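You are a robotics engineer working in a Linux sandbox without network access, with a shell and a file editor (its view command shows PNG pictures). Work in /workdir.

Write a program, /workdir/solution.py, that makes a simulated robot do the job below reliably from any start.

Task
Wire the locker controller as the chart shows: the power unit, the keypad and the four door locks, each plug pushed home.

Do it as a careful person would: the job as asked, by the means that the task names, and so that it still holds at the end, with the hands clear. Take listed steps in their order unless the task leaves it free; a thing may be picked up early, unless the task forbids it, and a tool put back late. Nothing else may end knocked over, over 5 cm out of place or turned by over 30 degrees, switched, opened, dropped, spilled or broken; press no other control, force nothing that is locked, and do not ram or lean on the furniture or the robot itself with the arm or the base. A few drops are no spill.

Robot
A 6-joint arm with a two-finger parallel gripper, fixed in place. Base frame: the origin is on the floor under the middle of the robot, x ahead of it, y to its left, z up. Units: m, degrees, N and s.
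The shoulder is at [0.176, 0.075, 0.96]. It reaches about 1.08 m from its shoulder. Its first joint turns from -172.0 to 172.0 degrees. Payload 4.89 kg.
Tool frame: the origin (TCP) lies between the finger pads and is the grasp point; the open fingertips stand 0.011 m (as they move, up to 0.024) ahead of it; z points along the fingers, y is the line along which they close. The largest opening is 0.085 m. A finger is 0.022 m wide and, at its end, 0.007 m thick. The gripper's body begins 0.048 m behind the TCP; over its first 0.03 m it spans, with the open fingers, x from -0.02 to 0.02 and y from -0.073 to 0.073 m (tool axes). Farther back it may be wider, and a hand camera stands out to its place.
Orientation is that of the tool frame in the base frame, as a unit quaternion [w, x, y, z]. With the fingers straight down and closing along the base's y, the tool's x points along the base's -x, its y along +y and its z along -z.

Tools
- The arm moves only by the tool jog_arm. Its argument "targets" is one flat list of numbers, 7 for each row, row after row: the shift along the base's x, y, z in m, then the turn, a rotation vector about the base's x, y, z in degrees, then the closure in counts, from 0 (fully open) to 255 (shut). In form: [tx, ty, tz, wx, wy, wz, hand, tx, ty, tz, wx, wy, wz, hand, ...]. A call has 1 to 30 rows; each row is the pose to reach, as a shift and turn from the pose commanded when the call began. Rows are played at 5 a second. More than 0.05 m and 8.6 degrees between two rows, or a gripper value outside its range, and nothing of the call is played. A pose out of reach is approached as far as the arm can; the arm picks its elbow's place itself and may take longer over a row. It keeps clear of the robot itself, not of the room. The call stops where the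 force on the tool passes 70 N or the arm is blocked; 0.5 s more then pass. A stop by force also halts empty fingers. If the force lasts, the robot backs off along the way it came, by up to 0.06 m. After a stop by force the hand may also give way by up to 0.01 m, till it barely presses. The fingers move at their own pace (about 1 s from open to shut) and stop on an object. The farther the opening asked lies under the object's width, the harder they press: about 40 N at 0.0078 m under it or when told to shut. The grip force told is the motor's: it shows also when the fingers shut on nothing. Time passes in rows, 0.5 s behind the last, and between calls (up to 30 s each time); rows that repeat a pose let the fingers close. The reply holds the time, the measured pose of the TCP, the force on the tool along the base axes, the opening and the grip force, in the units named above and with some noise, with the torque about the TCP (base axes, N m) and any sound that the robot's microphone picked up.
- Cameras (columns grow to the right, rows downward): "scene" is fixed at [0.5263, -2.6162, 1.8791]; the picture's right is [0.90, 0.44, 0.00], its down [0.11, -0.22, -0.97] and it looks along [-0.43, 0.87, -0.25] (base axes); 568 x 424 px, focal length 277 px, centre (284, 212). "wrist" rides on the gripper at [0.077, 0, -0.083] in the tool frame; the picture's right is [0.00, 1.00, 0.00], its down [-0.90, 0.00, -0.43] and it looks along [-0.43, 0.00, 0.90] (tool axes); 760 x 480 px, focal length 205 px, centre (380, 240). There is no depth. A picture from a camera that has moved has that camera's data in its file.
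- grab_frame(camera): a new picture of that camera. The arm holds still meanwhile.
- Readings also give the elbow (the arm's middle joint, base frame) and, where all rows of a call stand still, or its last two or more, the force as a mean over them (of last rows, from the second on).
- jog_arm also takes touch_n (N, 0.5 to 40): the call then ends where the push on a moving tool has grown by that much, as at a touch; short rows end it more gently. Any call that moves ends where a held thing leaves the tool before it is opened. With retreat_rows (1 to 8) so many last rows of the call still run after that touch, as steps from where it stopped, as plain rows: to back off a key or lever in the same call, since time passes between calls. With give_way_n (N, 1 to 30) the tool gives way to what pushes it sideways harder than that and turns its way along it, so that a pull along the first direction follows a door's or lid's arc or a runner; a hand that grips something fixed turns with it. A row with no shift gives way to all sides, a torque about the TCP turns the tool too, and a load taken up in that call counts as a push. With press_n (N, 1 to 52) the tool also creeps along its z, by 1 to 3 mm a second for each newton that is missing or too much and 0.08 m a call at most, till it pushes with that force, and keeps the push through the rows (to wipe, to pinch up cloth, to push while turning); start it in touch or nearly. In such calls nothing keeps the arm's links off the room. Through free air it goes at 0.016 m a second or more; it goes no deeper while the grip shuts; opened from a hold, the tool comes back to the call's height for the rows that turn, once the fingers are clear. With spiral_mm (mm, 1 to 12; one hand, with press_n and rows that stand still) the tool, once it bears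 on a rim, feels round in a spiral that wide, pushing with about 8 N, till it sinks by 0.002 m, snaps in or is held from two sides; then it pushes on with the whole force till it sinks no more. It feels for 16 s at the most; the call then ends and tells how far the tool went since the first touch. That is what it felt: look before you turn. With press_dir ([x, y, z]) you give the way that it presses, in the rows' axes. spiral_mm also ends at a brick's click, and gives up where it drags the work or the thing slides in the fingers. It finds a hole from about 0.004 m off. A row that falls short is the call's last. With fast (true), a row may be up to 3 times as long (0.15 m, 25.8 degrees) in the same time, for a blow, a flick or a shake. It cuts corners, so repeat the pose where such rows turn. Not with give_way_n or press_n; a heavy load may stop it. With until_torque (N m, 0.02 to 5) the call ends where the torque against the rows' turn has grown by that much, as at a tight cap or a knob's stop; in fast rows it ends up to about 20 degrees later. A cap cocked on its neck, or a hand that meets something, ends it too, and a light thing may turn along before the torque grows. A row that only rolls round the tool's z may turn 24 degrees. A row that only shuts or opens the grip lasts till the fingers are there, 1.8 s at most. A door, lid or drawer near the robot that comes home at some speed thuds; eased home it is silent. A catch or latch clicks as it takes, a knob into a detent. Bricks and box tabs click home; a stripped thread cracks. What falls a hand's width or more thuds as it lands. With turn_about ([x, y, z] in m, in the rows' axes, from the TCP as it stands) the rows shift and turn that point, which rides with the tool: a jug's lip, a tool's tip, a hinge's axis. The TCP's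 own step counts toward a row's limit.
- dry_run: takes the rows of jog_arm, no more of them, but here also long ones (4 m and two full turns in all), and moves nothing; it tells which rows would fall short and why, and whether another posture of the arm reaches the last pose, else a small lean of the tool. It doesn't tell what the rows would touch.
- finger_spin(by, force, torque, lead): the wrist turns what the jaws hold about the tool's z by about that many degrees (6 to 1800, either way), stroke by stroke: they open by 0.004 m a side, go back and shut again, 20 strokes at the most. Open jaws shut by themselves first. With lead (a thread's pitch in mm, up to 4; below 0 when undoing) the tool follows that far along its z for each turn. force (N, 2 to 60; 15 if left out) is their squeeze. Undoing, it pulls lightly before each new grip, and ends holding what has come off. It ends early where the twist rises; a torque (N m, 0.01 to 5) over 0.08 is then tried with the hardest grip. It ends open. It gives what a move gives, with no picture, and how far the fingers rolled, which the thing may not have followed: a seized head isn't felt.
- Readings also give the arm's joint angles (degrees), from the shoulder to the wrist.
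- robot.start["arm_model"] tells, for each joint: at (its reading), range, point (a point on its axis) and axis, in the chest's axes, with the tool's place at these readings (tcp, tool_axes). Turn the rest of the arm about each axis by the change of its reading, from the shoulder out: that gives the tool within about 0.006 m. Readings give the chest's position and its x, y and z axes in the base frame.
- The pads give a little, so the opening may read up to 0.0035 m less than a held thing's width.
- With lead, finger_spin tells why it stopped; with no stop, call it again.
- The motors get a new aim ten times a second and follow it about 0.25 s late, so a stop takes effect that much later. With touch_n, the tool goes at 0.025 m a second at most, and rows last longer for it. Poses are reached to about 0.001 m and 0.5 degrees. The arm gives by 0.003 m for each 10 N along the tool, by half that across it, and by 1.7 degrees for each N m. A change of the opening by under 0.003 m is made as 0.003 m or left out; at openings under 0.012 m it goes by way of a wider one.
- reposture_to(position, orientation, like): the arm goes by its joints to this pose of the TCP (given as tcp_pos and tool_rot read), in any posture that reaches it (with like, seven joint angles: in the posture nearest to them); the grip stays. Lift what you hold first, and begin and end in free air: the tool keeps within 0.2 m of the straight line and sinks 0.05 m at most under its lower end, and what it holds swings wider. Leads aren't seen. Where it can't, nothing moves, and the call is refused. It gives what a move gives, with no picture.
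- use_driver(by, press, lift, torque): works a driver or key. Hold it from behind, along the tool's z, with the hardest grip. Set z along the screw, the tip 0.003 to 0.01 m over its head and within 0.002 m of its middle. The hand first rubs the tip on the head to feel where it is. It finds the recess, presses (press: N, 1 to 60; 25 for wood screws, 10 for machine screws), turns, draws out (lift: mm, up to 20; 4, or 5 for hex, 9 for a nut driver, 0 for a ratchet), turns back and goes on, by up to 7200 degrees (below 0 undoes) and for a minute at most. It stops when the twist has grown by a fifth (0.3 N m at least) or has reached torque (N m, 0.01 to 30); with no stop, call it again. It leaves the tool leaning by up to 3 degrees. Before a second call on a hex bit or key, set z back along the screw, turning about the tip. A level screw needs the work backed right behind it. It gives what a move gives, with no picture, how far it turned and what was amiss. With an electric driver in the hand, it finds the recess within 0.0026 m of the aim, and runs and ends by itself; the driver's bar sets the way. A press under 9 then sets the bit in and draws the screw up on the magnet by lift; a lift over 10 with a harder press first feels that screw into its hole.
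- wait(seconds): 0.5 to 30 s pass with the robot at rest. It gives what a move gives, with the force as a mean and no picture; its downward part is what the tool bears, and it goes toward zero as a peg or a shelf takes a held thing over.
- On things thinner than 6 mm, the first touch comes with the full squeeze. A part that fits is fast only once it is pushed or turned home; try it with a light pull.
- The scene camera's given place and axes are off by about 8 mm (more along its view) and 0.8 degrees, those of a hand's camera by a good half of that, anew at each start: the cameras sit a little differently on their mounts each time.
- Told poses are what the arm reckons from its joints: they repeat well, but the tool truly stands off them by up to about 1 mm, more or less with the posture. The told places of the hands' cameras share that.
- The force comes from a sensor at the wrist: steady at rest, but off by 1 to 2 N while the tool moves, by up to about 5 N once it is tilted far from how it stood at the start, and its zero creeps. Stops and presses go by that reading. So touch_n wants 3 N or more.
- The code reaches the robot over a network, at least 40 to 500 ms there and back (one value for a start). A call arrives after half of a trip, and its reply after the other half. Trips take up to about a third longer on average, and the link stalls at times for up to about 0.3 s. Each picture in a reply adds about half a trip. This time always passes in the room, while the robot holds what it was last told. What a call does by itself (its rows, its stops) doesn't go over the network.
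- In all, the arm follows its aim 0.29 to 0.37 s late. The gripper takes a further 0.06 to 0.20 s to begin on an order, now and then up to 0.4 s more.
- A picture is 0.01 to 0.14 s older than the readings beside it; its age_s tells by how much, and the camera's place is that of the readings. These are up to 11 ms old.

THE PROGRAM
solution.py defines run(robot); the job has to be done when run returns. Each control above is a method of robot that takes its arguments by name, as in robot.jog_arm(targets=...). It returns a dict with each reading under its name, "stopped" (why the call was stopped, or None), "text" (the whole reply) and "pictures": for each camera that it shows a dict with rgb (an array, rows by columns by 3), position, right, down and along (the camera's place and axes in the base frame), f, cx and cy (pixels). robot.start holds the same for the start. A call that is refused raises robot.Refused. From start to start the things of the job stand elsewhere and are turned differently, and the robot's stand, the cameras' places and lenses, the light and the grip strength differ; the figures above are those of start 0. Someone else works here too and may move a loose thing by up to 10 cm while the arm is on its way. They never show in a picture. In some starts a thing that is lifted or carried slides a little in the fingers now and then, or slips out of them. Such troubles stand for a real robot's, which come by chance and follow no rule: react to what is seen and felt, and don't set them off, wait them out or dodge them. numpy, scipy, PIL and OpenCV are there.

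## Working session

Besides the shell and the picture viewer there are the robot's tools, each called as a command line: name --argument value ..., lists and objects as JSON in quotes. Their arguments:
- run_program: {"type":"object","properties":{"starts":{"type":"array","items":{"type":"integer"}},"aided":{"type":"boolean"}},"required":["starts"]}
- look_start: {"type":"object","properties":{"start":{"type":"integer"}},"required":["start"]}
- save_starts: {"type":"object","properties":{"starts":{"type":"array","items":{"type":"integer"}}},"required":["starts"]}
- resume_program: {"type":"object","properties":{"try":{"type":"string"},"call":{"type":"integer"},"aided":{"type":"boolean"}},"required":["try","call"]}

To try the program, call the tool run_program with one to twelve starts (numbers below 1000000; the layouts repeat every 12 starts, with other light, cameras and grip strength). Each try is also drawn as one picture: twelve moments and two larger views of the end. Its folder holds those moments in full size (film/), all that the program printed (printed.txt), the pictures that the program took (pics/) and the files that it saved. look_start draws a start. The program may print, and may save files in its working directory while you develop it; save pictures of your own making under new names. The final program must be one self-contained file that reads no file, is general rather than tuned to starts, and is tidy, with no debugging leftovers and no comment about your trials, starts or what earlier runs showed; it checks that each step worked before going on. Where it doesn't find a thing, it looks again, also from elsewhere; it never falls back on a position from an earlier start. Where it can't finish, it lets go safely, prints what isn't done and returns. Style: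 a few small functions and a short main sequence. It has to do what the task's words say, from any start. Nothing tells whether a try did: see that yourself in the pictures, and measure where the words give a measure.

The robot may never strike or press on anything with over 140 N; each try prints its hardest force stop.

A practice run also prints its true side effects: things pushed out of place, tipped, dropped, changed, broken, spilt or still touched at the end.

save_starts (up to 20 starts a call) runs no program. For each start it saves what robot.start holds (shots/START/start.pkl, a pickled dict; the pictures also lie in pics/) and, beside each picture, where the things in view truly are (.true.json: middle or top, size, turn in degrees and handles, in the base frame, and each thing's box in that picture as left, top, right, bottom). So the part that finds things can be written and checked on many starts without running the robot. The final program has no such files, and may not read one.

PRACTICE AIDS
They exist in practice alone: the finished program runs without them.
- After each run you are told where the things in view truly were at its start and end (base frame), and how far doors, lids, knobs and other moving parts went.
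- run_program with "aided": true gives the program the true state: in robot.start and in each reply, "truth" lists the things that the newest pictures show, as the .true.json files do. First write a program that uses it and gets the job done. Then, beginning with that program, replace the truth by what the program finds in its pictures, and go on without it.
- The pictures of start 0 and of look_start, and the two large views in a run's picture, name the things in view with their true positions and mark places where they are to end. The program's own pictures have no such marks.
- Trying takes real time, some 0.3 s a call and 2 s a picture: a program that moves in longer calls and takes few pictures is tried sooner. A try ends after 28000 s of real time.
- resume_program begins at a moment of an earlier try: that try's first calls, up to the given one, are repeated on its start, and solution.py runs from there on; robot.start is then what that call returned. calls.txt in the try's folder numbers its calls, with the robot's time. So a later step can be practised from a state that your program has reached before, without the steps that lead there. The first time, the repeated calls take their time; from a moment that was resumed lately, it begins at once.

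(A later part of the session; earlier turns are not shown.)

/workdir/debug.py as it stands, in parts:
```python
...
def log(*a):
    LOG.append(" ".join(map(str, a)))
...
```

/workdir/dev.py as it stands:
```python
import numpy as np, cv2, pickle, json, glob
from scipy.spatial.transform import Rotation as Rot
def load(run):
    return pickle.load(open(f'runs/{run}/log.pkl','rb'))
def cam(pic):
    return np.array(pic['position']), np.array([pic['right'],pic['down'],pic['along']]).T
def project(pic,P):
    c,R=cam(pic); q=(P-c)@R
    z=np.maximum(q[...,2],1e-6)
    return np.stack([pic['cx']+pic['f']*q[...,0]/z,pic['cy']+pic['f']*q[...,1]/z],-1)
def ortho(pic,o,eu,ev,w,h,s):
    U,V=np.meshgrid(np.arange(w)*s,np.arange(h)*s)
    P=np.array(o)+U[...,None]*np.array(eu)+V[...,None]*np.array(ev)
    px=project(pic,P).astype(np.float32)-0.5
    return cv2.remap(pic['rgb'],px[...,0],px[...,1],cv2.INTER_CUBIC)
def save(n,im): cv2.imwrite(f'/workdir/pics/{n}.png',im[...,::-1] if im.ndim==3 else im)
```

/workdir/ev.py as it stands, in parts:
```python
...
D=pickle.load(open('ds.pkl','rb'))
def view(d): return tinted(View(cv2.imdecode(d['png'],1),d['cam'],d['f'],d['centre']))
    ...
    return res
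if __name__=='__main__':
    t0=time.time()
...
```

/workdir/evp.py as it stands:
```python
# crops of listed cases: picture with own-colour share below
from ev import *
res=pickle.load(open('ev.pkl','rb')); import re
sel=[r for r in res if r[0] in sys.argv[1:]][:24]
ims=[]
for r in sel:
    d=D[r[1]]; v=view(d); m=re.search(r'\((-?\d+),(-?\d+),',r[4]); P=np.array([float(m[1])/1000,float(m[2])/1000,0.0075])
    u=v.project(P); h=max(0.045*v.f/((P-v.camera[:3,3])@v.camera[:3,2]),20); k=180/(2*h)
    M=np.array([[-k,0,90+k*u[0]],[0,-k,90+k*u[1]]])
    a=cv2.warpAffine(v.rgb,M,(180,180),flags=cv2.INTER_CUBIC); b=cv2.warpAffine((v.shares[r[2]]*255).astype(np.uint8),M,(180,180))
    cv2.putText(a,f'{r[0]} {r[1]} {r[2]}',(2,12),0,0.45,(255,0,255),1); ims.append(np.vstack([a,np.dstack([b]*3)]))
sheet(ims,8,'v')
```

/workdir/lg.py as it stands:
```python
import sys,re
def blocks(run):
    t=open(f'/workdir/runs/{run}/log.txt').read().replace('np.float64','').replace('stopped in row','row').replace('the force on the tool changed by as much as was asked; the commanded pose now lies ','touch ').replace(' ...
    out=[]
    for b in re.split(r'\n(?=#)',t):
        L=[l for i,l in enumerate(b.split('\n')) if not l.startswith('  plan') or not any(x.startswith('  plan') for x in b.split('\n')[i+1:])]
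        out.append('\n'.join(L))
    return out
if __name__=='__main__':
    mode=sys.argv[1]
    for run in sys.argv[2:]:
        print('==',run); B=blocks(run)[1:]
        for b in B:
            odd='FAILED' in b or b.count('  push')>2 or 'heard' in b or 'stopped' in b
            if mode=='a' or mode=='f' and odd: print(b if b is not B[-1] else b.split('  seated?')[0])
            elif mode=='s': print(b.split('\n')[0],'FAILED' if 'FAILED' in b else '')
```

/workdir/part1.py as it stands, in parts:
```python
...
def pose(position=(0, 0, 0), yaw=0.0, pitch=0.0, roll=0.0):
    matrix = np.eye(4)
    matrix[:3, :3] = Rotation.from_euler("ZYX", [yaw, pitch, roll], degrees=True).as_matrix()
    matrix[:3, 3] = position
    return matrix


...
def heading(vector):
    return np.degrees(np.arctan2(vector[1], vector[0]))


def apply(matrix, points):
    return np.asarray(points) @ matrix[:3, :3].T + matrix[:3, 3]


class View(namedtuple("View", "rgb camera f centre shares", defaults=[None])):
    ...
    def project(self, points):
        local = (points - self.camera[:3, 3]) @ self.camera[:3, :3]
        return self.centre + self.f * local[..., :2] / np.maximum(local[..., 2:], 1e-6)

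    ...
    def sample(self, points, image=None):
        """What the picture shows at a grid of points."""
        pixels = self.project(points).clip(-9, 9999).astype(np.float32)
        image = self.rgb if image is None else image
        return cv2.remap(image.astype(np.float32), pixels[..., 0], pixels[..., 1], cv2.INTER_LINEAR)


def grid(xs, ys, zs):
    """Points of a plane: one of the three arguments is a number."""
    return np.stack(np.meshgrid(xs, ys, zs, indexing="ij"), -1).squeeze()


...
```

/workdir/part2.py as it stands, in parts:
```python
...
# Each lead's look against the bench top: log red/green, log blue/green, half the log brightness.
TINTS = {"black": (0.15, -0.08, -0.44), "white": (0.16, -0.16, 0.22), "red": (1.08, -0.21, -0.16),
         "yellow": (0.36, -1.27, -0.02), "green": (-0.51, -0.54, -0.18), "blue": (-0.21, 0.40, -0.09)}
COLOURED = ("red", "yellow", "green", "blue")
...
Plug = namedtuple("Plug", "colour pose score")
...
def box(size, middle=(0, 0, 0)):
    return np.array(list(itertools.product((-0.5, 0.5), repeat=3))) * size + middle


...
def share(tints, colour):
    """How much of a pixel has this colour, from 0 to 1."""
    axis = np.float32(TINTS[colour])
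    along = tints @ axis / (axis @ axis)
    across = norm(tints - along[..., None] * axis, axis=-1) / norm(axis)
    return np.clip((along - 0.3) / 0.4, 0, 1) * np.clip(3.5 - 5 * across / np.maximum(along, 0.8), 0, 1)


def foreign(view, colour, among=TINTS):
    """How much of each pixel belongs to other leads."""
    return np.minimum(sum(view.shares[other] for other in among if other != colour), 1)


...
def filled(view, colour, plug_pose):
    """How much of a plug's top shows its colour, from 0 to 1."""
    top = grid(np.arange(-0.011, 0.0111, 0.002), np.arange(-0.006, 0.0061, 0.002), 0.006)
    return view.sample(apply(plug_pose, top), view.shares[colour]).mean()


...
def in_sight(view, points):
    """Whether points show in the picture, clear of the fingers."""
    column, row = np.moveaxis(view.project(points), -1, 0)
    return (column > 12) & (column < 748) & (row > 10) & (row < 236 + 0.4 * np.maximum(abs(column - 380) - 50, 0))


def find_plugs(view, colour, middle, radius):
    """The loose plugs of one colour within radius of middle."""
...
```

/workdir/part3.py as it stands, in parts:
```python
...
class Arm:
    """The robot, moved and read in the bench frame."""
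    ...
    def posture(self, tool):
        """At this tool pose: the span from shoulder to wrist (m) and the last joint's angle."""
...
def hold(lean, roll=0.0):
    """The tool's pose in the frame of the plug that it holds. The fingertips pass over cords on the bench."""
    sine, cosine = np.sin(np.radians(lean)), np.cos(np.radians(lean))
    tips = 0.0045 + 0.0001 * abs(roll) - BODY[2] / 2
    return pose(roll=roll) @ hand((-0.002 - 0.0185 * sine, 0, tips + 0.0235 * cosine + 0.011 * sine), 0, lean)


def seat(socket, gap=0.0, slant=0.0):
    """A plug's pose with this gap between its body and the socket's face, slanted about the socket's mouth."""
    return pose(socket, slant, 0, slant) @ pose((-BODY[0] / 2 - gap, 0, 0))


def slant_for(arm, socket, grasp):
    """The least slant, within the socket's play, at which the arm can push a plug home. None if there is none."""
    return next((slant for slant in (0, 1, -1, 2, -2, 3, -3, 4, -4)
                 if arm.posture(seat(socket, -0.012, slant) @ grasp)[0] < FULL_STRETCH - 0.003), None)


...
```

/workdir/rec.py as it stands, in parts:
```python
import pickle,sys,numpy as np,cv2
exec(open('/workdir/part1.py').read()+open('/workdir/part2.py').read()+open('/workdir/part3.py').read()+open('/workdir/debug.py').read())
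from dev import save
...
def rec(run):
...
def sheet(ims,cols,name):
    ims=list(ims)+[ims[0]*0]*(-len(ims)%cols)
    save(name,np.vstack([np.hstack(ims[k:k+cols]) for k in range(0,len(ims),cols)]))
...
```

```bash
cd /workdir && export OMP_NUM_THREADS=1 && python3 lg.py f 012_start15 012_start16 012_start17 | cut -c1-200 | head -220
```

```text
== 012_start15
# keypad white(-55,-311,-90d s1.05) call 45 of 12
  look ['white(-55,-310,-91d s0.97)'] ['white(-54,-310,-91d s0.74)']
  both white(-54,-311,-91d s0.90) [-54.4 -310.5 0.0 y-90.9] 1.0 truth [-0.1 0.3 -0.8 y0 t90]
  plan 5.3 [-12.3 0.0 22.6 y0.0 p-34.0 r0.0]
  width 0.0161 [-1.8 -0.6 -1.2]
  lifted 0.0161
  standoff -2 0.0161 truth [1.2 0.4 -0.0 y0 t90] [  0.791 -59.998]
  push [-8.6 0.3 -0.3 y-1.5 p0.6 r-1.7] [-2.4 -0.2  1.7] 
  push [-8.7 0.1 -0.1 y-1.8 p0.6 r-1.8] [-1.1 -1.3  2. ] 
  push [-8.7 0.9 -0.1 y-2.1 p0.3 r-1.7] [-2.3 -1.4  1.5] 
  push [0.2 -0.6 0.1 y-1.7 p0.4 r-1.7] [-1.2 -0.8  1.3]  snap
  seated? [0.9 -0.8 0.0 y-1.2] 0.81 1.0 truth [1.7 -0.7 -0.3 y-2 t90]
order 0.14 ['power unit', 'POWER', 'KEYS', 'lock 3', 'A', 'lock 1', 'lock 2', 'C', 'D', 'lock 4', 'B']
# KEYS white(-69,-60,74d s0.89) call 138 of 9
  look ['white(-69,-60,74d s0.93)'] ['white(-69,-60,74d s1.03)']
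  both white(-69,-61,74d s0.87) [-69.5 -60.6 0.0 y73.9] 1.0 truth [1.5 -0.1 -0.8 y-1 t90]
  plan 0.0 [-5.2 0.0 22.1 y0.0 p-10.0 r0.0]
   stopped: row 14: the force on the tool changed by as much as was asked; the commanded pose now lie [0.9 0.2 0.8] {'touch_n': 8} call 145
  FAILED
# KEYS white(-71,-68,79d s0.90) call 153 of 9
  look ['white(-69,-68,80d s0.94)'] ['white(-70,-68,80d s1.05)']
  both white(-70,-69,80d s0.86) [-70.5 -69.0 0.0 y79.8] 1.0 truth [2.1 -0.4 -0.8 y-1 t90]
  plan 0.0 [-5.2 0.0 22.1 y0.0 p-10.0 r0.0]
   stopped: row 14: the force on the tool changed by as much as was asked; the commanded pose now lie [0.8 0.1 0.4] {'touch_n': 8} call 160
  FAILED
# KEYS white(-70,-68,79d s0.92) call 168 of 9
  look ['white(-70,-68,80d s0.95)'] ['white(-70,-68,80d s1.03)']
  both white(-70,-68,80d s0.86) [-70.1 -68.3 0.0 y80.1] 1.0 truth [1.4 -0.1 -0.8 y-1 t90]
  plan 0.0 [-5.2 0.0 22.1 y0.0 p-10.0 r0.0]
  drag white [-78.5 -139.2 3.0 y-81.2] call 175
  width 0.0033 [-1.6  0.5  6.4]
  FAILED
# C blue(-135,-115,67d s0.85) call 331 of 4
  look ['blue(-135,-115,69d s0.85)'] ['blue(-135,-115,69d s0.85)']
  both blue(-135,-115,69d s0.62) [-134.9 -114.7 0.0 y68.9] 0.99 truth [1.1 0.1 -0.8 y-1 t90]
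  plan 0.0 [-5.2 0.0 22.1 y0.0 p-10.0 r0.0]
  drag blue [-155.0 -180.7 3.0 y-180.0] call 338
  width 0.0029 [-0.6  0.6 14. ]
   stopped: row 3: the held thing left the tool; the commanded pose is now the measured one [-0.3  0.1 -1.4] {'touch_n': 10} call 346
  FAILED
== 012_start16
# D red(-94,-22,-78d s0.72) call 162 of 8
  look ['red(-93,-22,-78d s0.71)', 'red(-93,-22,-78d s0.78)'] ['red(-93,-21,-78d s0.77)']
  both red(-93,-21,-78d s0.69) [-93.4 -21.3 0.0 y-78.3] 0.74 truth [0.5 -0.1 0.5 y0 t90]
  plan 0.0 [-5.2 0.0 22.1 y0.0 p-10.0 r0.0]
  drag red [-105.0 46.7 3.0 y0.0] call 169
  width 0.0058 [-0.2  1.3 19.5]
  FAILED
# keypad white(-10,-294,-83d s0.85) call 228 of 7
  look ['white(-8,-294,-85d s0.77)'] ['white(-9,-295,-84d s0.41)']
  both white(-9,-293,-83d s0.79) [-8.9 -293.1 1.2 y-83.0 p4.8 r0.0] 0.99 truth [0.4 -0.5 1.3 y0 t85]
  plan 131.9 [-15.3 -3.9 21.9 y-10.2 p-45.1 r14.2]
  drag white [-95.8 -172.3 3.0 y2.6] call 236
  width 0.0032 [ 0.4  2.8 16.3]
  FAILED
# keypad white(-39,-213,-51d s0.97) call 252 of 7
  look ['white(-38,-213,-51d s0.96)'] ['white(-38,-214,-50d s0.70)']
  both white(-39,-213,-50d s0.84) [-39.4 -212.6 0.8 y-49.5 p3.2 r0.0] 1.0 truth [0.8 -0.9 0.7 y1 t87]
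  plan 63.8 [-15.3 -3.9 21.9 y-10.2 p-45.1 r14.2]
  drag white [-86.0 -86.6 3.0 y8.0] call 259
  width 0.0026 [ 2.  -1.6  0.7]
   stopped: row 3: touch [ 5.  -2.7 -0.8] {'touch_n': 10} call 266
  FAILED
# keypad white(-37,-213,-49d s0.98) call 274 of 7
  look ['white(-37,-213,-49d s1.12)'] ['white(-37,-213,-48d s0.98)']
  both white(-37,-213,-49d s0.90) [-37.2 -212.9 0.0 y-48.5] 1.0 truth [-0.0 -0.3 1.5 y-0 t89]
  plan 69.3 [-15.3 -3.9 21.9 y-10.2 p-45.1 r14.2]
  drag white [-140.0 -115.0 3.0 y-17.2] call 281
  width 0.0032 [0.8 0.4 0.5]
   stopped: row 14: the force on the tool changed by as much as was asked; the commanded pose now lie [ 6.3 -1.1  0.3] {'touch_n': 10} call 289
  FAILED
# D red(-173,52,-104d s0.75) call 378 of 4
  look ['red(-172,51,-103d s0.88)'] ['red(-173,51,-105d s0.77)']
  both red(-172,51,-104d s0.58) [-172.5 51.1 0.0 y-104.2] 1.0 truth [0.2 -0.2 1.5 y32 t90]
  plan 0.0 [-5.2 0.0 22.1 y0.0 p-10.0 r0.0]
  width 0.0147 [0.5 0.4 1.4]
  lifted 0.0147
  standoff 0 0.0147 truth [-0.4 -0.4 1.2 y80 t90] [  0.592 -47.28 ]
  push [-12.3 -0.1 0.9 y0.0 p0.3 r-0.0] [-1.1  0.9 -0.4] 
  push [-12.4 0.5 0.6 y0.0 p0.6 r-0.0] [-0.8  0.8 -0.2] 
  push [-12.4 1.0 0.0 y0.1 p0.6 r0.5] [-0.   0.4 -1. ] 
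  push [-12.4 0.6 0.1 y0.0 p0.6 r-0.0] [-0.9  1.4 -0.8] 
  push [-12.2 -0.5 0.6 y0.0 p1.1 r0.0] [-1.   0.8 -0.5] 
  put down at [-0.162  0.051]
  FAILED
# D red(-135,-8,-61d s0.96) call 430 of 4
  look ['red(-134,-8,-61d s0.93)'] ['red(-134,-9,-62d s0.94)']
  both red(-134,-9,-62d s0.67) [-134.0 -8.5 0.0 y-62.1] 1.0 truth [-0.1 -0.1 1.5 y15 t90]
  plan 0.0 [-5.2 0.0 22.1 y0.0 p-10.0 r0.0]
  drag red [-164.4 53.7 3.0 y-81.3] call 437
  width 0.0045 [0.6 0.5 0. ]
  FAILED
# D red(-248,-15,-134d s0.71) call 507 of 2
  look ['red(-246,-16,-131d s0.77)'] ['red(-247,-15,-133d s0.80)']
  both red(-246,-15,-133d s0.54) [-246.4 -15.1 0.0 y-132.8] 1.0 truth [-0.1 -0.8 1.5 y152 t90]
  plan 0.0 [-5.2 0.0 22.1 y0.0 p-10.0 r0.0]
  width 0.0147 [ 0.  -0.1  0.7]
  lifted 0.0147
  standoff 0 0.0147 truth [-0.7 -0.2 2.3 y-61 t90] [  0.594 -47.332]
  push [-12.4 -0.0 -0.8 y0.1 p0.5 r-0.2] [-2.3  1.4 -0.9] 
  push [-12.4 0.5 -0.1 y-0.2 p0.5 r0.4] [-1.   1.3 -1.3] 
  push [-12.5 0.3 0.1 y-0.1 p0.5 r-0.2] [-1.2  1.3 -0.9] 
  push [-12.4 0.2 0.1 y0.2 p0.6 r0.3] [-0.5  1.3 -0.8] 
  push [-12.4 -0.4 -0.3 y0.3 p1.0 r-0.1] [-4.5  1.2  0.9] 
  put down at [-0.16  -0.015]
  FAILED
== 012_start17
# POWER black(-71,-48,-88d s0.98) call 73 of 11
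  look ['black(-71,-49,-85d s0.83)'] ['black(-71,-48,-85d s0.57)']
  both black(-71,-49,-85d s0.62) [-70.6 -49.2 0.0 y-84.7] 0.75 truth [0.3 -0.3 -0.7 y-0 t90]
  plan 0.0 [-5.2 0.0 22.1 y0.0 p-10.0 r0.0]
  drag black [-82.5 88.9 3.0 y-64.6] call 80
  width 0.0023 [-0.4 -0.6  0.7]
  FAILED
order -1.3 ['POWER', 'power unit', 'KEYS', 'keypad', 'C', 'B', 'lock 1', 'A', 'lock 3', 'lock 2', 'D']
```

```bash
cd /workdir && export OMP_NUM_THREADS=1 && python3 - <<'E'
from lg import blocks
import glob,re
for f in sorted(glob.glob('runs/012*/log.txt')):
    run=f.split('/')[1]
    for b in blocks(run)[1:]:
        m=re.search(r'  plan ([\d.]+) \[(.*)\]',b)
        if m and (float(m[1])>1.0) and not (run.endswith('12') and 'keypad' in b[:12]):
            print(run[4:],b.split('\n')[0][:48],'|',m[1],m[2].split(' ',3)[3],'| push',b.count('  push'),'drag' if 'drag' in b else '', 'put' if 'put down' in b else '','FAILED' if 'FAILED' in b else '', re.findall(r'standoff (-?\d)',b))
E
python3 lg.py a 012_start12 | cut -c1-170 | sed -n '1,62p'
```

```text
start12 # power unit black(-40,477,99d s1.02) call 292 o | 1.5 y0.9 p-10.0 r-5.1 | push 1    ['0']
start14 # power unit black(-36,370,89d s0.83) call 45 of | 1.7 y0.9 p-10.0 r-5.1 | push 2    ['0']
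start14 # keypad white(-86,-454,-85d s0.90) call 100 of  | 2.2 y0.0 p-46.0 r0.0 | push 1    ['0']
start15 # keypad white(-55,-311,-90d s1.05) call 45 of 1 | 5.3 y0.0 p-34.0 r0.0 | push 4    ['-2']
start15 # power unit black(-38,400,82d s0.99) call 80 of | 1.5 y0.9 p-10.0 r-5.1 | push 2    ['0']
start16 # POWER black(-29,18,-83d s0.72) call 45 of 12 | 3.0 y-1.8 p-9.8 r10.2 | push 1    ['0']
start16 # keypad white(-10,-294,-83d s0.85) call 228 of  | 131.9 y-10.2 p-45.1 r14.2 | push 0 drag  FAILED []
start16 # keypad white(-39,-213,-51d s0.97) call 252 of  | 63.8 y-10.2 p-45.1 r14.2 | push 0 drag  FAILED []
start16 # keypad white(-37,-213,-49d s0.98) call 274 of  | 69.3 y-10.2 p-45.1 r14.2 | push 0 drag  FAILED []
start19 # keypad white(-68,-342,-95d s1.02) call 45 of 1 | 1.9 y0.0 p-46.0 r0.0 | push 1    ['0']
start20 # KEYS white(-29,-57,77d s0.92) call 45 of 12 | 3.0 y1.8 p-9.8 r-10.2 | push 2    ['0']
start20 # POWER black(-40,131,-89d s1.01) call 74 of 11 | 1.5 y-0.9 p-10.0 r5.1 | push 1    ['0']
start22 # power unit black(-36,459,89d s1.01) call 45 of | 1.5 y0.9 p-10.0 r-5.1 | push 1    ['0']
== 012_start12
# keypad white(-56,-405,-79d s0.96) call 45 of 12
  look ['white(-56,-405,-80d s0.96)'] ['white(-56,-404,-81d s0.66)']
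  both white(-56,-404,-80d s0.82) [-56.1 -404.1 0.0 y-80.2] 1.0 truth [0.0 0.2 -1.0 y0 t90]
  plan 4.2 [-15.3 1.9 21.7 y5.2 p-45.8 r-7.2]
  width 0.0158 [ 0.2 -1.2 -0.8]
  lifted 0.0158
  standoff 0 0.0158 truth [-0.1 0.8 -0.8 y0 t90] [  0.79  -68.971]
  push [-5.6 0.2 0.0 y0.1 p0.6 r0.6] [-2.5  1.6 -1. ] 
  push [-5.5 -0.3 0.4 y-0.1 p1.6 r1.3] [-3.6  1.5  2.1] 
  push [1.4 -0.2 1.6 y0.2 p2.3 r2.0] [11.9 -4.5  1.4] 
  push [-3.5 0.0 -0.2 y-0.3 p0.8 r0.5] [-2.  -0.  -0.4] 
  push [-3.4 0.0 0.1 y-0.1 p1.9 r1.1] [-2.8  1.5  1.4] 
  push [-3.3 -0.0 0.7 y-0.0 p3.6 r2.1] [-4.   1.6  0.9] 
  push [-3.4 -1.0 1.2 y-0.0 p0.2 r0.1] [-1.6 -2.2  1.3] 
  push [-3.3 -1.0 1.2 y-0.3 p0.2 r0.5] [-2.3 -2.2  0.8] 
  push [1.5 -1.0 1.8 y0.1 p0.7 r0.8] [ 7.6 -3.7  1.1] 
  push [-3.2 -1.3 0.5 y-0.1 p0.5 r0.1] [-1.1 -0.1 -0.6] 
  push [-3.0 -2.9 -0.0 y-0.4 p2.0 r0.5] [-2.7 -0.4  0.5] 
  push [-2.3 -5.9 -0.3 y-0.6 p3.7 r1.2] [-3.3  0.1  0.7] 
  push [-2.3 -0.4 -1.2 y-0.2 p0.3 r0.5] [-1.6 -0.2 -0.6] 
  push [-2.1 -1.5 0.6 y0.1 p1.4 r1.0] [-4.2  2.4  1. ] 
  push [-1.9 -1.1 2.0 y0.4 p3.0 r2.1] [-4.5  3.2  2.5] 
  put down at [-0.12 -0.33]
  FAILED
order -0.28 ['keypad', 'POWER', 'lock 2', 'power unit', 'B', 'D', 'KEYS', 'lock 1', 'lock 4', 'C', 'A', 'lock 3']
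# keypad white(-72,-379,-35d s0.99) call 104 of 12
  look ['white(-72,-378,-35d s0.56)'] ['white(-71,-378,-36d s0.96)']
  both white(-71,-378,-35d s0.78) [-71.4 -378.0 0.0 y-35.3] 1.0 truth [-0.3 1.0 -1.0 y0 t90]
  plan 3.7 [-15.3 3.9 21.9 y10.2 p-45.1 r-14.2]
  width 0.0158 [-0.7 -0.3  1.9]
  lifted 0.0158
  standoff 0 0.0158 truth [0.4 -0.2 -2.1 y1 t90] [  0.779 -69.464]
  push [-6.7 -0.1 0.7 y0.4 p0.0 r0.3] [-1.9  0.2  0.5] 
  push [-6.3 0.2 0.4 y0.2 p0.5 r0.5] [-1.6 -0.1 -0.1] 
  push [-8.0 0.6 0.2 y-0.1 p0.8 r0.5] [-2.  -1.1  0.4] 
  push [-8.0 0.1 0.1 y-0.1 p0.7 r0.1] [-2.5 -0.   0.5] 
  push [-8.0 -0.6 0.8 y0.2 p0.3 r0.1] [-1.9 -0.2 -0.3] 
  put down at [-0.12 -0.33]
  FAILED
order -0.19 ['POWER', 'lock 2', 'power unit', 'keypad', 'B', 'D', 'KEYS', 'lock 1', 'lock 4', 'C', 'A', 'lock 3']
# POWER black(-90,119,-94d s0.99) call 151 of 12
  look ['black(-90,120,-93d s0.88)'] ['black(-90,120,-93d s0.56)']
  both black(-90,120,-93d s0.63) [-90.3 119.9 0.0 y-92.5] 0.74 truth [-0.5 -0.6 -1.0 y1 t90]
  plan 0.0 [-5.2 0.0 22.1 y0.0 p-10.0 r0.0]
  drag black [-82.4 190.0 3.0 y71.3] call 158
  width 0.0032 [-0.   0.3  1.2]
  FAILED
order -0.14 ['POWER', 'lock 2', 'power unit', 'keypad', 'B', 'D', 'KEYS', 'lock 1', 'lock 4', 'C', 'A', 'lock 3']
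# POWER black(-121,189,-93d s0.79) call 174 of 12
  look ['black(-121,189,-93d s0.47)'] ['black(-121,214,95d s0.37)']
  look ['black(-120,189,-91d s0.69)'] ['black(-121,189,-90d s0.68)']
  plan 0.0 [-5.2 0.0 22.1 y0.0 p-10.0 r0.0]
  look ['black(-121,189,-93d s0.47)'] ['black(-121,214,95d s0.35)']
  FAILED
order -0.15 ['POWER', 'lock 2', 'power unit', 'keypad', 'B', 'D', 'KEYS', 'lock 1', 'lock 4', 'C', 'A', 'lock 3']
# POWER black(-120,189,-92d s0.80) call 195 of 12
  look ['black(-121,188,-93d s0.47)'] ['black(-121,214,95d s0.35)']
  look ['black(-120,189,-92d s0.66)'] ['black(-121,189,-91d s0.62)']
  look ['black(-121,188,-92d s0.50)'] ['black(-121,214,95d s0.36)']
  plan 0.0 [-5.2 0.0 22.1 y0.0 p-10.0 r0.0]
  drag black [-105.9 275.1 3.0 y73.9] call 212
```

```bash
cd /workdir && export OMP_NUM_THREADS=1 && ls shots | tr '\n' ' '; cat > t14.py <<'E'
from rec import *
import glob
class R0: start={}
for f in sorted(glob.glob('runs/01[012]*/rec.pkl')):
    R=pickle.load(open(f,'rb'))
    if 'bench' not in R: continue
    arm=Arm(R0); arm.bench=R['bench']
    s=R['sockets']
    out=[]
    for n in ('keypad','power unit','lock 4'):
        out.append([ (lean,slant_for(arm,s[n],hold(lean)),round(arm.posture(seat(s[n],-0.012)@hold(lean))[0],3)) for lean in ((10,34,46) if n=='keypad' else (10,))])
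    print(f.split('/')[1],arm.bench[:3,3].round(3),round(heading(arm.bench[:,0]),1),*out)
E
python3 t14.py | sed 's/np.float64//g'
```

```text
0 1 10 11 2 3 4 5 6 7 8 9 010_start1 [0.807 0.169 0.741] 44.9 [(10, None, (0.891)), (34, None, (0.834)), (46, -2, (0.816))] [(10, 0, (0.489))] [(10, 0, (0.801))]
010_start10 [0.77  0.205 0.74 ] 45.0 [(10, None, (0.85)), (34, 0, (0.791)), (46, 0, (0.773))] [(10, 0, (0.488))] [(10, 0, (0.763))]
010_start4 [0.77  0.205 0.74 ] 44.9 [(10, None, (0.849)), (34, 0, (0.79)), (46, 0, (0.771))] [(10, 0, (0.489))] [(10, 0, (0.763))]
011_start0 [0.805 0.17  0.74 ] 45.0 [(10, None, (0.89)), (34, None, (0.834)), (46, -1, (0.815))] [(10, 0, (0.487))] [(10, 0, (0.8))]
011_start1 [0.807 0.169 0.741] 44.9 [(10, None, (0.891)), (34, None, (0.834)), (46, -2, (0.816))] [(10, 0, (0.489))] [(10, 0, (0.801))]
011_start10 [0.77  0.205 0.74 ] 45.0 [(10, None, (0.85)), (34, 0, (0.791)), (46, 0, (0.773))] [(10, 0, (0.488))] [(10, 0, (0.763))]
011_start4 [0.77  0.206 0.74 ] 44.9 [(10, None, (0.849)), (34, 0, (0.791)), (46, 0, (0.772))] [(10, 0, (0.489))] [(10, 0, (0.763))]
011_start7 [0.806 0.241 0.74 ] 45.0 [(10, None, (0.883)), (34, -3, (0.822)), (46, 0, (0.802))] [(10, 0, (0.54))] [(10, 0, (0.799))]
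011_start9 [0.771 0.133 0.74 ] 44.8 [(10, None, (0.86)), (34, 0, (0.806)), (46, 0, (0.789))] [(10, 0, (0.438))] [(10, 0, (0.768))]
012_start12 [0.806 0.169 0.741] 45.0 [(10, None, (0.891)), (34, None, (0.834)), (46, -2, (0.816))] [(10, 0, (0.488))] [(10, 0, (0.801))]
012_start14 [0.806 0.24  0.74 ] 45.0 [(10, None, (0.883)), (34, -3, (0.822)), (46, 0, (0.802))] [(10, 0, (0.539))] [(10, 0, (0.799))]
012_start15 [0.806 0.24  0.74 ] 44.8 [(10, None, (0.881)), (34, -2, (0.819)), (46, 0, (0.8))] [(10, 0, (0.541))] [(10, 0, (0.798))]
012_start16 [0.771 0.205 0.739] 44.9 [(10, None, (0.849)), (34, 0, (0.791)), (46, 0, (0.772))] [(10, 0, (0.489))] [(10, 0, (0.763))]
012_start17 [0.735 0.24  0.74 ] 45.0 [(10, -1, (0.812)), (34, 0, (0.75)), (46, 0, (0.731))] [(10, 0, (0.493))] [(10, 0, (0.727))]
012_start18 [0.77  0.276 0.74 ] 45.0 [(10, None, (0.845)), (34, 0, (0.781)), (46, 0, (0.761))] [(10, 0, (0.544))] [(10, 0, (0.764))]
012_start19 [0.805 0.24  0.74 ] 45.0 [(10, None, (0.882)), (34, -3, (0.82)), (46, 0, (0.801))] [(10, 0, (0.539))] [(10, 0, (0.798))]
012_start20 [ 0.629 -0.487  0.74 ] -45.0 [(10, 0, (0.664)), (34, 0, (0.581)), (46, 0, (0.556))] [(10, 0, (0.722))] [(10, 0, (0.622))]
012_start21 [0.771 0.134 0.74 ] 45.1 [(10, None, (0.862)), (34, 0, (0.809)), (46, 0, (0.792))] [(10, 0, (0.436))] [(10, 0, (0.768))]
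012_start22 [0.77  0.205 0.74 ] 45.1 [(10, None, (0.852)), (34, 0, (0.793)), (46, 0, (0.774))] [(10, 0, (0.488))] [(10, 0, (0.763))]
012_start23 [0.736 0.24  0.741] 45.0 [(10, -1, (0.813)), (34, 0, (0.752)), (46, 0, (0.732))] [(10, 0, (0.494))] [(10, 0, (0.728))]
```

```bash
cd /workdir && export OMP_NUM_THREADS=1 && python3 ev.py 012 2>&1 | cut -c1-160 | tail -50
```

```text
Counter({'ok': 392, 'bad': 13, 'false': 5, 'flip': 3}) 101
bad 270 012_start12 327 cl black(-61,196,178d s0.27)[1.0 2.0 8.0 y-13.0 p0.0 r0.0]
bad 278 012_start12 468 sc black(-118,130,-135d s0.44)[0.9 0.2 6.0 y-7.7 p0.0 r0.0]
bad 278 012_start12 468 sc black(-118,130,-135d s0.44)[0.9 0.2 6.0 y-7.7 p0.0 r0.0]
bad 283 012_start12 524 sc black(-116,125,-165d s0.57)[0.9 -5.2 6.0 y22.5 p0.0 r0.0]
bad 295 012_start12 653 sc black(-112,131,-135d s0.50)[1.7 -0.3 6.0 y-8.0 p0.0 r0.0]
bad 295 012_start12 653 sc black(-112,131,-135d s0.49)[1.7 -0.3 6.0 y-8.0 p0.0 r0.0]
bad 297 012_start12 661 cl black(-115,128,-125d s0.42)[-2.9 0.2 6.0 y-17.9 p0.0 r0.0]
bad 374 012_start16 252 sc red(-171,61,-105d s0.29)[10.8 0.4 1.5 y33.4 p0.0 r0.0]
bad 386 012_start16 376 sc red(-173,52,-104d s0.75)[1.7 0.6 1.5 y32.3 p0.0 r0.0]
bad 387 012_start16 381 cl red(-172,51,-103d s0.89)[1.3 -0.7 1.5 y31.3 p0.0 r0.0]
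bad 388 012_start16 383 cl red(-173,51,-105d s0.76)[1.4 -0.1 1.5 y32.7 p0.0 r0.0]
bad 389 012_start16 433 cl red(-134,-8,-61d s0.93)[1.2 -0.5 1.5 y14.1 p0.0 r0.0]
bad 390 012_start16 435 cl red(-134,-9,-62d s0.93)[0.9 -0.1 1.5 y15.5 p0.0 r0.0]
false 249 012_start12 179 cl black(-121,214,95d s0.38)
false 253 012_start12 189 cl black(-121,214,95d s0.35)
false 255 012_start12 200 cl black(-121,214,95d s0.36)
false 259 012_start12 210 cl black(-121,214,95d s0.36)
false 509 012_start15 361 cl blue(-102,-154,17d s0.98)
flip 371 012_start16 220 sc blue(-201,-151,-81d s0.31)[-1.9 0.4 0.5 y178.7 p0.0 r0.0]
flip 396 012_start16 510 cl red(-246,-16,-131d s0.78)[1.6 -1.6 1.5 y150.6 p0.0 r0.0]
flip 397 012_start16 512 cl red(-247,-15,-134d s0.81)[1.5 -0.8 1.5 y152.7 p0.0 r0.0]
scan black 15 med [ 0.71 -0.16  0.61  0.95] sd [0.79 0.68 1.84 0.09] low scores [0.69 0.79 0.89 0.91]
scan white 39 med [ 1.07  0.67 -0.22  0.96] sd [0.71 0.76 0.69 0.18] low scores [0.44 0.5  0.51 0.58]
scan red 30 med [ 1.34  0.09 -0.02  1.07] sd [0.67 0.47 0.45 0.1 ] low scores [0.72 0.73 0.93 0.97]
scan yellow 39 med [ 1.05  0.2  -0.36  0.91] sd [0.99 0.66 0.49 0.08] low scores [0.67 0.68 0.7  0.76]
scan green 30 med [ 1.06  0.07 -0.04  0.94] sd [0.8  0.74 0.54 0.1 ] low scores [0.65 0.66 0.8  0.81]
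scan blue 32 med [1.66 0.16 0.19 1.  ] sd [0.97 0.66 0.42 0.07] low scores [0.73 0.82 0.85 0.89]
close_look black 44 med [ 0.81 -0.17  0.21  0.73] sd [0.76 0.81 1.77 0.18] low scores [0.41 0.43 0.46 0.46]
close_look white 75 med [0.9  0.49 0.17 0.95] sd [0.78 0.58 0.7  0.21] low scores [0.41 0.49 0.5  0.51]
close_look red 23 med [ 1.46 -0.07  0.11  1.01] sd [0.59 0.46 0.62 0.1 ] low scores [0.72 0.77 0.78 0.84]
close_look yellow 24 med [1.24 0.19 0.04 0.93] sd [0.68 0.38 0.54 0.2 ] low scores [0.39 0.45 0.45 0.46]
close_look green 20 med [ 1.58 -0.09  0.23  0.91] sd [0.6  0.44 0.42 0.1 ] low scores [0.63 0.77 0.81 0.81]
close_look blue 21 med [1.86 0.06 0.05 0.93] sd [0.64 0.53 0.39 0.06] low scores [0.79 0.84 0.85 0.85]
```

```bash
cd /workdir && export OMP_NUM_THREADS=1 && python3 evp.py bad false flip && echo ok
```

```text
ok
```

View /workdir/pics/v.png

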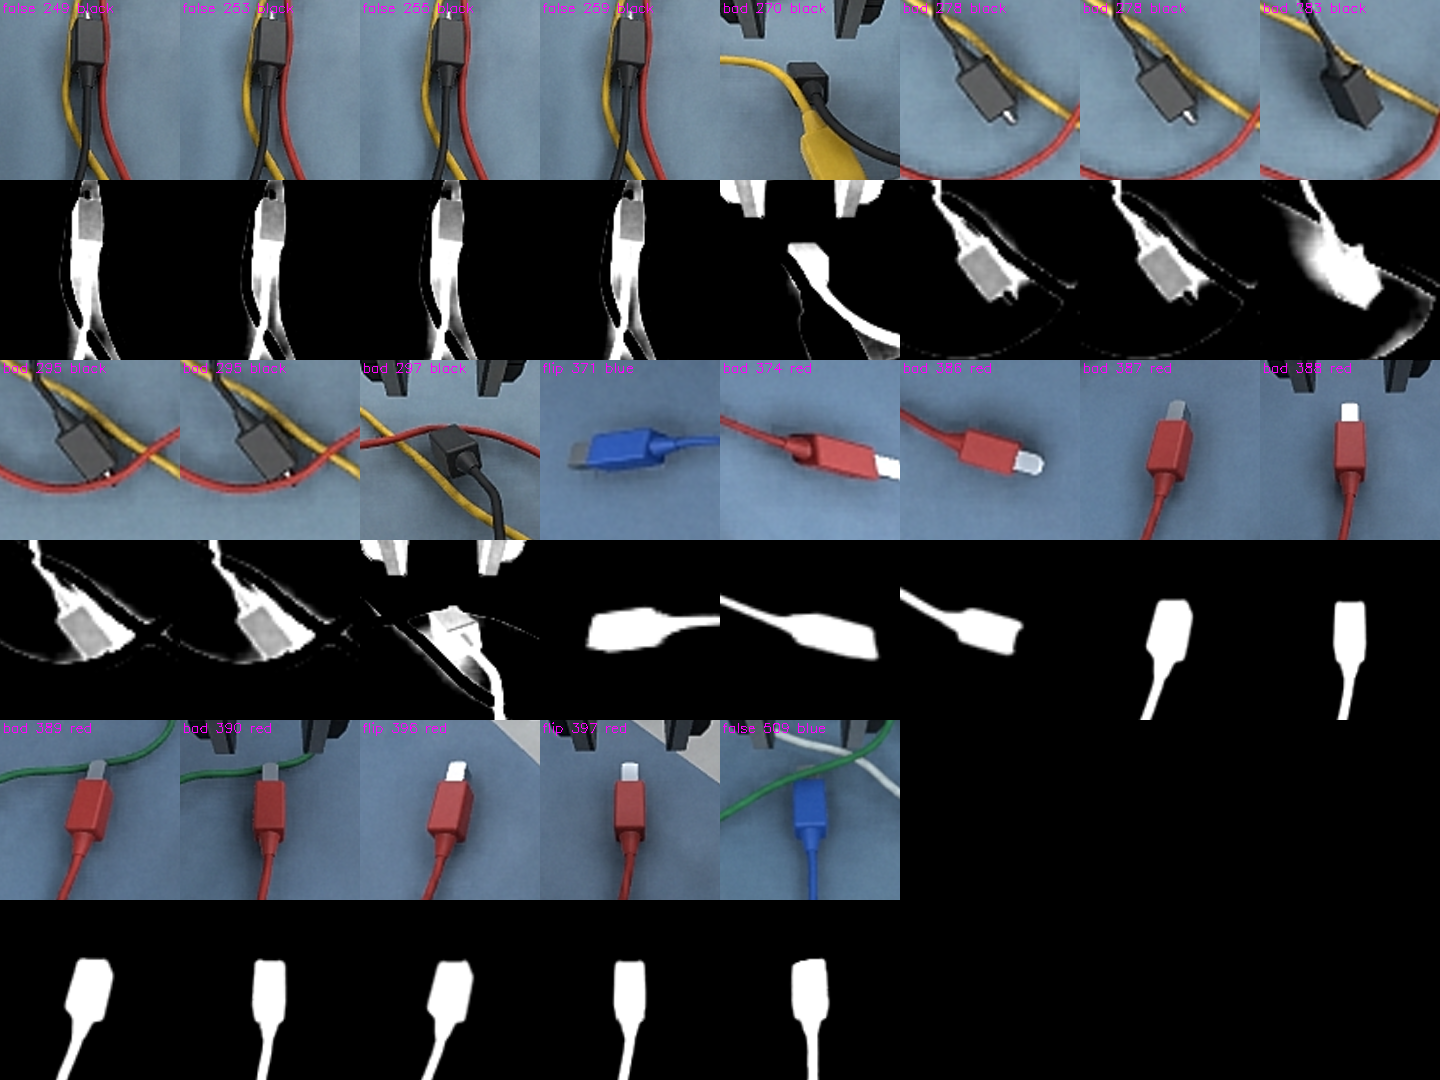

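```bash
cd /workdir && export OMP_NUM_THREADS=1 && cat > t15.py <<'E'
from ev import *
import rec as M
store={}
_share=M.share
def spy(t,c):
    store['t']=t; return _share(t,c)
M.share=spy
res={}
for i,d in enumerate(D):
    if 'black' not in d['cs'] or (d['where']=='scan' and i%2): continue
    v=view(d); t=store['t']
    for p in d['plugs']:
        p=Plug(*p)
        if p.pose[2,3]>0.009 or not in_sight(v,apply(p.pose,box((0.05,0.04,0.01)))).all(): continue
        top=apply(p.pose,grid(np.arange(-0.009,0.0091,0.003),np.arange(-0.004,0.0041,0.002),0.0075))
        if p.colour=='black': res.setdefault(d['run'],[[],[]])[0].append(np.median(v.sample(top,t).reshape(-1,3),0))
        else:
            a=v.sample(apply(p.pose,grid(np.arange(-0.012,0.0121,0.003),np.r_[-0.016,-0.014,-0.012,0.012,0.014,0.016],-0.007)),t).reshape(-1,3)
            a=a[norm(a[:,:2],axis=1)<0.12]
            if len(a): res.setdefault(d['run'],[[],[]])[1].append(a[a[:,2].argmin()])
for r,(a,b) in res.items():
    if a and b: a=np.array(a); b=np.array(b); print(r,len(a),'top',np.median(a,0).round(2),a.min(0).round(2),a.max(0).round(2),'shadow',np.median(b,0).round(2),b[b[:,2].argmin()].round(2))
E
python3 t15.py
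```

```text
011_start0 5 top [ 0.15 -0.09 -0.42] [ 0.14 -0.1  -0.43] [ 0.15 -0.08 -0.36] shadow [ 0.01  0.   -0.2 ] [ 0.    0.01 -0.26]
011_start1 3 top [ 0.14 -0.09 -0.41] [ 0.14 -0.1  -0.45] [ 0.14 -0.08 -0.37] shadow [ 0.02 -0.01 -0.2 ] [-0.   -0.01 -0.32]
011_start10 2 top [ 0.14 -0.09 -0.41] [ 0.13 -0.09 -0.45] [ 0.14 -0.08 -0.38] shadow [ 0.01 -0.01 -0.15] [ 0.   -0.01 -0.2 ]
011_start4 2 top [ 0.13 -0.08 -0.43] [ 0.13 -0.08 -0.46] [ 0.14 -0.08 -0.39] shadow [ 0.01 -0.   -0.22] [-0.03  0.   -0.39]
011_start7 2 top [ 0.15 -0.08 -0.4 ] [ 0.15 -0.09 -0.44] [ 0.15 -0.08 -0.36] shadow [ 0.01  0.   -0.19] [ 0.08 -0.04 -0.55]
011_start9 3 top [ 0.15 -0.08 -0.44] [ 0.11 -0.09 -0.44] [ 0.16 -0.06 -0.44] shadow [ 0.02 -0.01 -0.15] [ 0.02  0.02 -0.31]
012_start12 14 top [ 0.16 -0.1  -0.3 ] [ 0.13 -0.11 -0.43] [ 0.17 -0.08 -0.2 ] shadow [ 0.01  0.   -0.22] [ 0.03 -0.01 -0.35]
012_start16 3 top [ 0.14 -0.09 -0.41] [ 0.13 -0.09 -0.5 ] [ 0.14 -0.08 -0.4 ] shadow [ 0.   -0.02 -0.25] [-0.01 -0.01 -0.41]
012_start17 3 top [ 0.13 -0.08 -0.4 ] [ 0.12 -0.09 -0.43] [ 0.15 -0.08 -0.37] shadow [ 0.01 -0.01 -0.18] [-0.   -0.01 -0.28]
012_start19 4 top [ 0.14 -0.1  -0.38] [ 0.14 -0.1  -0.42] [ 0.14 -0.1  -0.34] shadow [ 0.02 -0.01 -0.16] [ 0.09 -0.05 -0.47]
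012_start15 3 top [ 0.15 -0.08 -0.44] [ 0.14 -0.08 -0.47] [ 0.15 -0.07 -0.38] shadow [ 0.    0.   -0.21] [-0.03  0.02 -0.23]
```

```bash
cd /workdir && export OMP_NUM_THREADS=1 && cp part2.py part2_v3.py && cp part3.py part3_v3.py && python3 - <<'E'
s=open('part2.py').read()
s=s.replace('"black": (0.15, -0.08, -0.44)','"black": (0.145, -0.09, -0.38)')
s=s.replace('''    """How much of a pixel has this colour, from 0 to 1."""
    axis = np.float32(TINTS[colour])
    along = tints @ axis / (axis @ axis)
''','''    """How much of a pixel has this colour, from 0 to 1. Black is told from shadow mainly by its hue."""
    weights = np.float32([1, 1, 0.5 if colour == "black" else 1])
    tints, axis = tints * weights, np.float32(TINTS[colour]) * weights
    along = tints @ axis / (axis @ axis)
''')
open('part2.py','w').write(s)
E
python3 ev.py 2>&1 | cut -c1-160 | grep -v "start16.*red" | tail -50
```

```text
Counter({'ok': 740, 'bad': 11, 'flip': 4, 'false': 1}) 156
bad 131 011_start4 395 sc green(-83,-239,-70d s0.53)[7.1 -0.4 -0.2 y-0.2 p0.0 r0.0]
bad 278 012_start12 468 sc black(-118,130,-135d s0.70)[0.9 0.2 6.0 y-7.7 p0.0 r0.0]
bad 283 012_start12 524 sc black(-116,125,-166d s0.31)[1.0 -5.2 6.0 y23.0 p0.0 r0.0]
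bad 295 012_start12 653 sc black(-112,131,-136d s0.72)[1.4 -0.4 6.0 y-7.4 p0.0 r0.0]
bad 297 012_start12 661 cl black(-116,128,-125d s0.40)[-3.6 0.4 6.0 y-18.0 p0.0 r0.0]
false 509 012_start15 361 cl blue(-102,-154,17d s0.97)
flip 234 011_start9 592 sc green(-28,-61,-139d s0.43)[-4.8 1.1 -0.2 y170.2 p0.0 r0.0]
flip 371 012_start16 220 sc blue(-201,-151,-81d s0.31)[-1.9 0.4 0.5 y178.7 p0.0 r0.0]
scan black 32 med [0.69 0.03 0.51 0.78] sd [0.81 0.62 1.5  0.07] low scores [0.59 0.66 0.67 0.67]
scan white 59 med [ 0.8   0.35 -0.34  0.98] sd [0.73 0.81 0.62 0.14] low scores [0.51 0.56 0.59 0.64]
scan red 68 med [1.24 0.21 0.11 1.05] sd [0.67 0.6  0.46 0.12] low scores [0.61 0.66 0.73 0.73]
scan yellow 78 med [ 1.02  0.21 -0.26  0.91] sd [0.9  0.69 0.67 0.08] low scores [0.68 0.68 0.69 0.7 ]
scan green 67 med [ 1.04  0.01 -0.    0.94] sd [0.8  0.65 0.92 0.12] low scores [0.3  0.64 0.66 0.76]
scan blue 58 med [1.64 0.08 0.18 1.  ] sd [0.94 0.62 0.46 0.07] low scores [0.73 0.75 0.82 0.85]
close_look black 71 med [ 0.84 -0.13  0.12  0.71] sd [0.73 0.83 1.6  0.1 ] low scores [0.47 0.48 0.51 0.52]
close_look white 105 med [0.94 0.37 0.08 0.98] sd [0.78 0.63 0.68 0.18] low scores [0.44 0.55 0.56 0.57]
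close_look red 52 med [ 1.46 -0.01  0.    1.  ] sd [0.62 0.62 0.53 0.12] low scores [0.35 0.65 0.72 0.77]
close_look yellow 48 med [1.17 0.16 0.04 1.  ] sd [0.75 0.46 0.58 0.16] low scores [0.4  0.45 0.45 0.45]
close_look green 55 med [1.33 0.01 0.16 0.88] sd [0.79 0.57 1.06 0.2 ] low scores [0.27 0.33 0.34 0.34]
close_look blue 47 med [1.64 0.02 0.08 0.92] sd [0.69 0.58 0.42 0.06] low scores [0.79 0.79 0.79 0.83]
```

```bash
cd /workdir && export OMP_NUM_THREADS=1 && cat > t16.py <<'E'
from ev import *
out=[]
def job(i):
    d=D[i]; v=view(d); c=d['cs'][0]
    P=find_plugs(v,c,d['mid'],d['rad'])
    if not P: return None
    p=min(P,key=lambda p:norm(p.pose[:2,3]-d['mid']))
    top=apply(p.pose,grid(np.arange(-0.011,0.0111,0.002),np.arange(-0.006,0.0061,0.002),0.007))
    pin=apply(p.pose,grid(np.arange(0.014,0.025,0.002),np.arange(-0.004,0.0041,0.002),0.005))
    a=(v.sample(top,foreign(v,c)).mean(),v.sample(pin,foreign(v,c,COLOURED)).mean(),1-filled(v,c,p.pose))
    u=v.project(p.pose[:3,3]); h=max(0.045*v.f/((p.pose[:3,3]-v.camera[:3,3])@v.camera[:3,2]),20); k=180/(2*h)
    im=cv2.warpAffine(v.rgb,np.array([[-k,0,90+k*u[0]],[0,-k,90+k*u[1]]]),(180,180),flags=cv2.INTER_CUBIC)
    cv2.putText(im,f'{i} {c[:3]} '+' '.join(f'{x:.2f}' for x in a),(2,12),0,0.42,(255,0,255),1)
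    return a,im
if __name__=='__main__':
    idx=[i for i,d in enumerate(D) if d['where']=='close_look' and D[i-1]['where']=='close_look' and (i+1==len(D) or D[i+1]['where']=='scan' or D[i+1]['call']-d['call']>6)]
    with mp.Pool(2) as p: res=[r for r in p.map(job,idx,4) if r]
    res.sort(key=lambda r:-max(r[0])); print(len(res),sum(max(r[0])>0.05 for r in res))
    sheet([r[1] for r in res[:24]],8,'v')
E
python3 t16.py
```

```text
183 12
```

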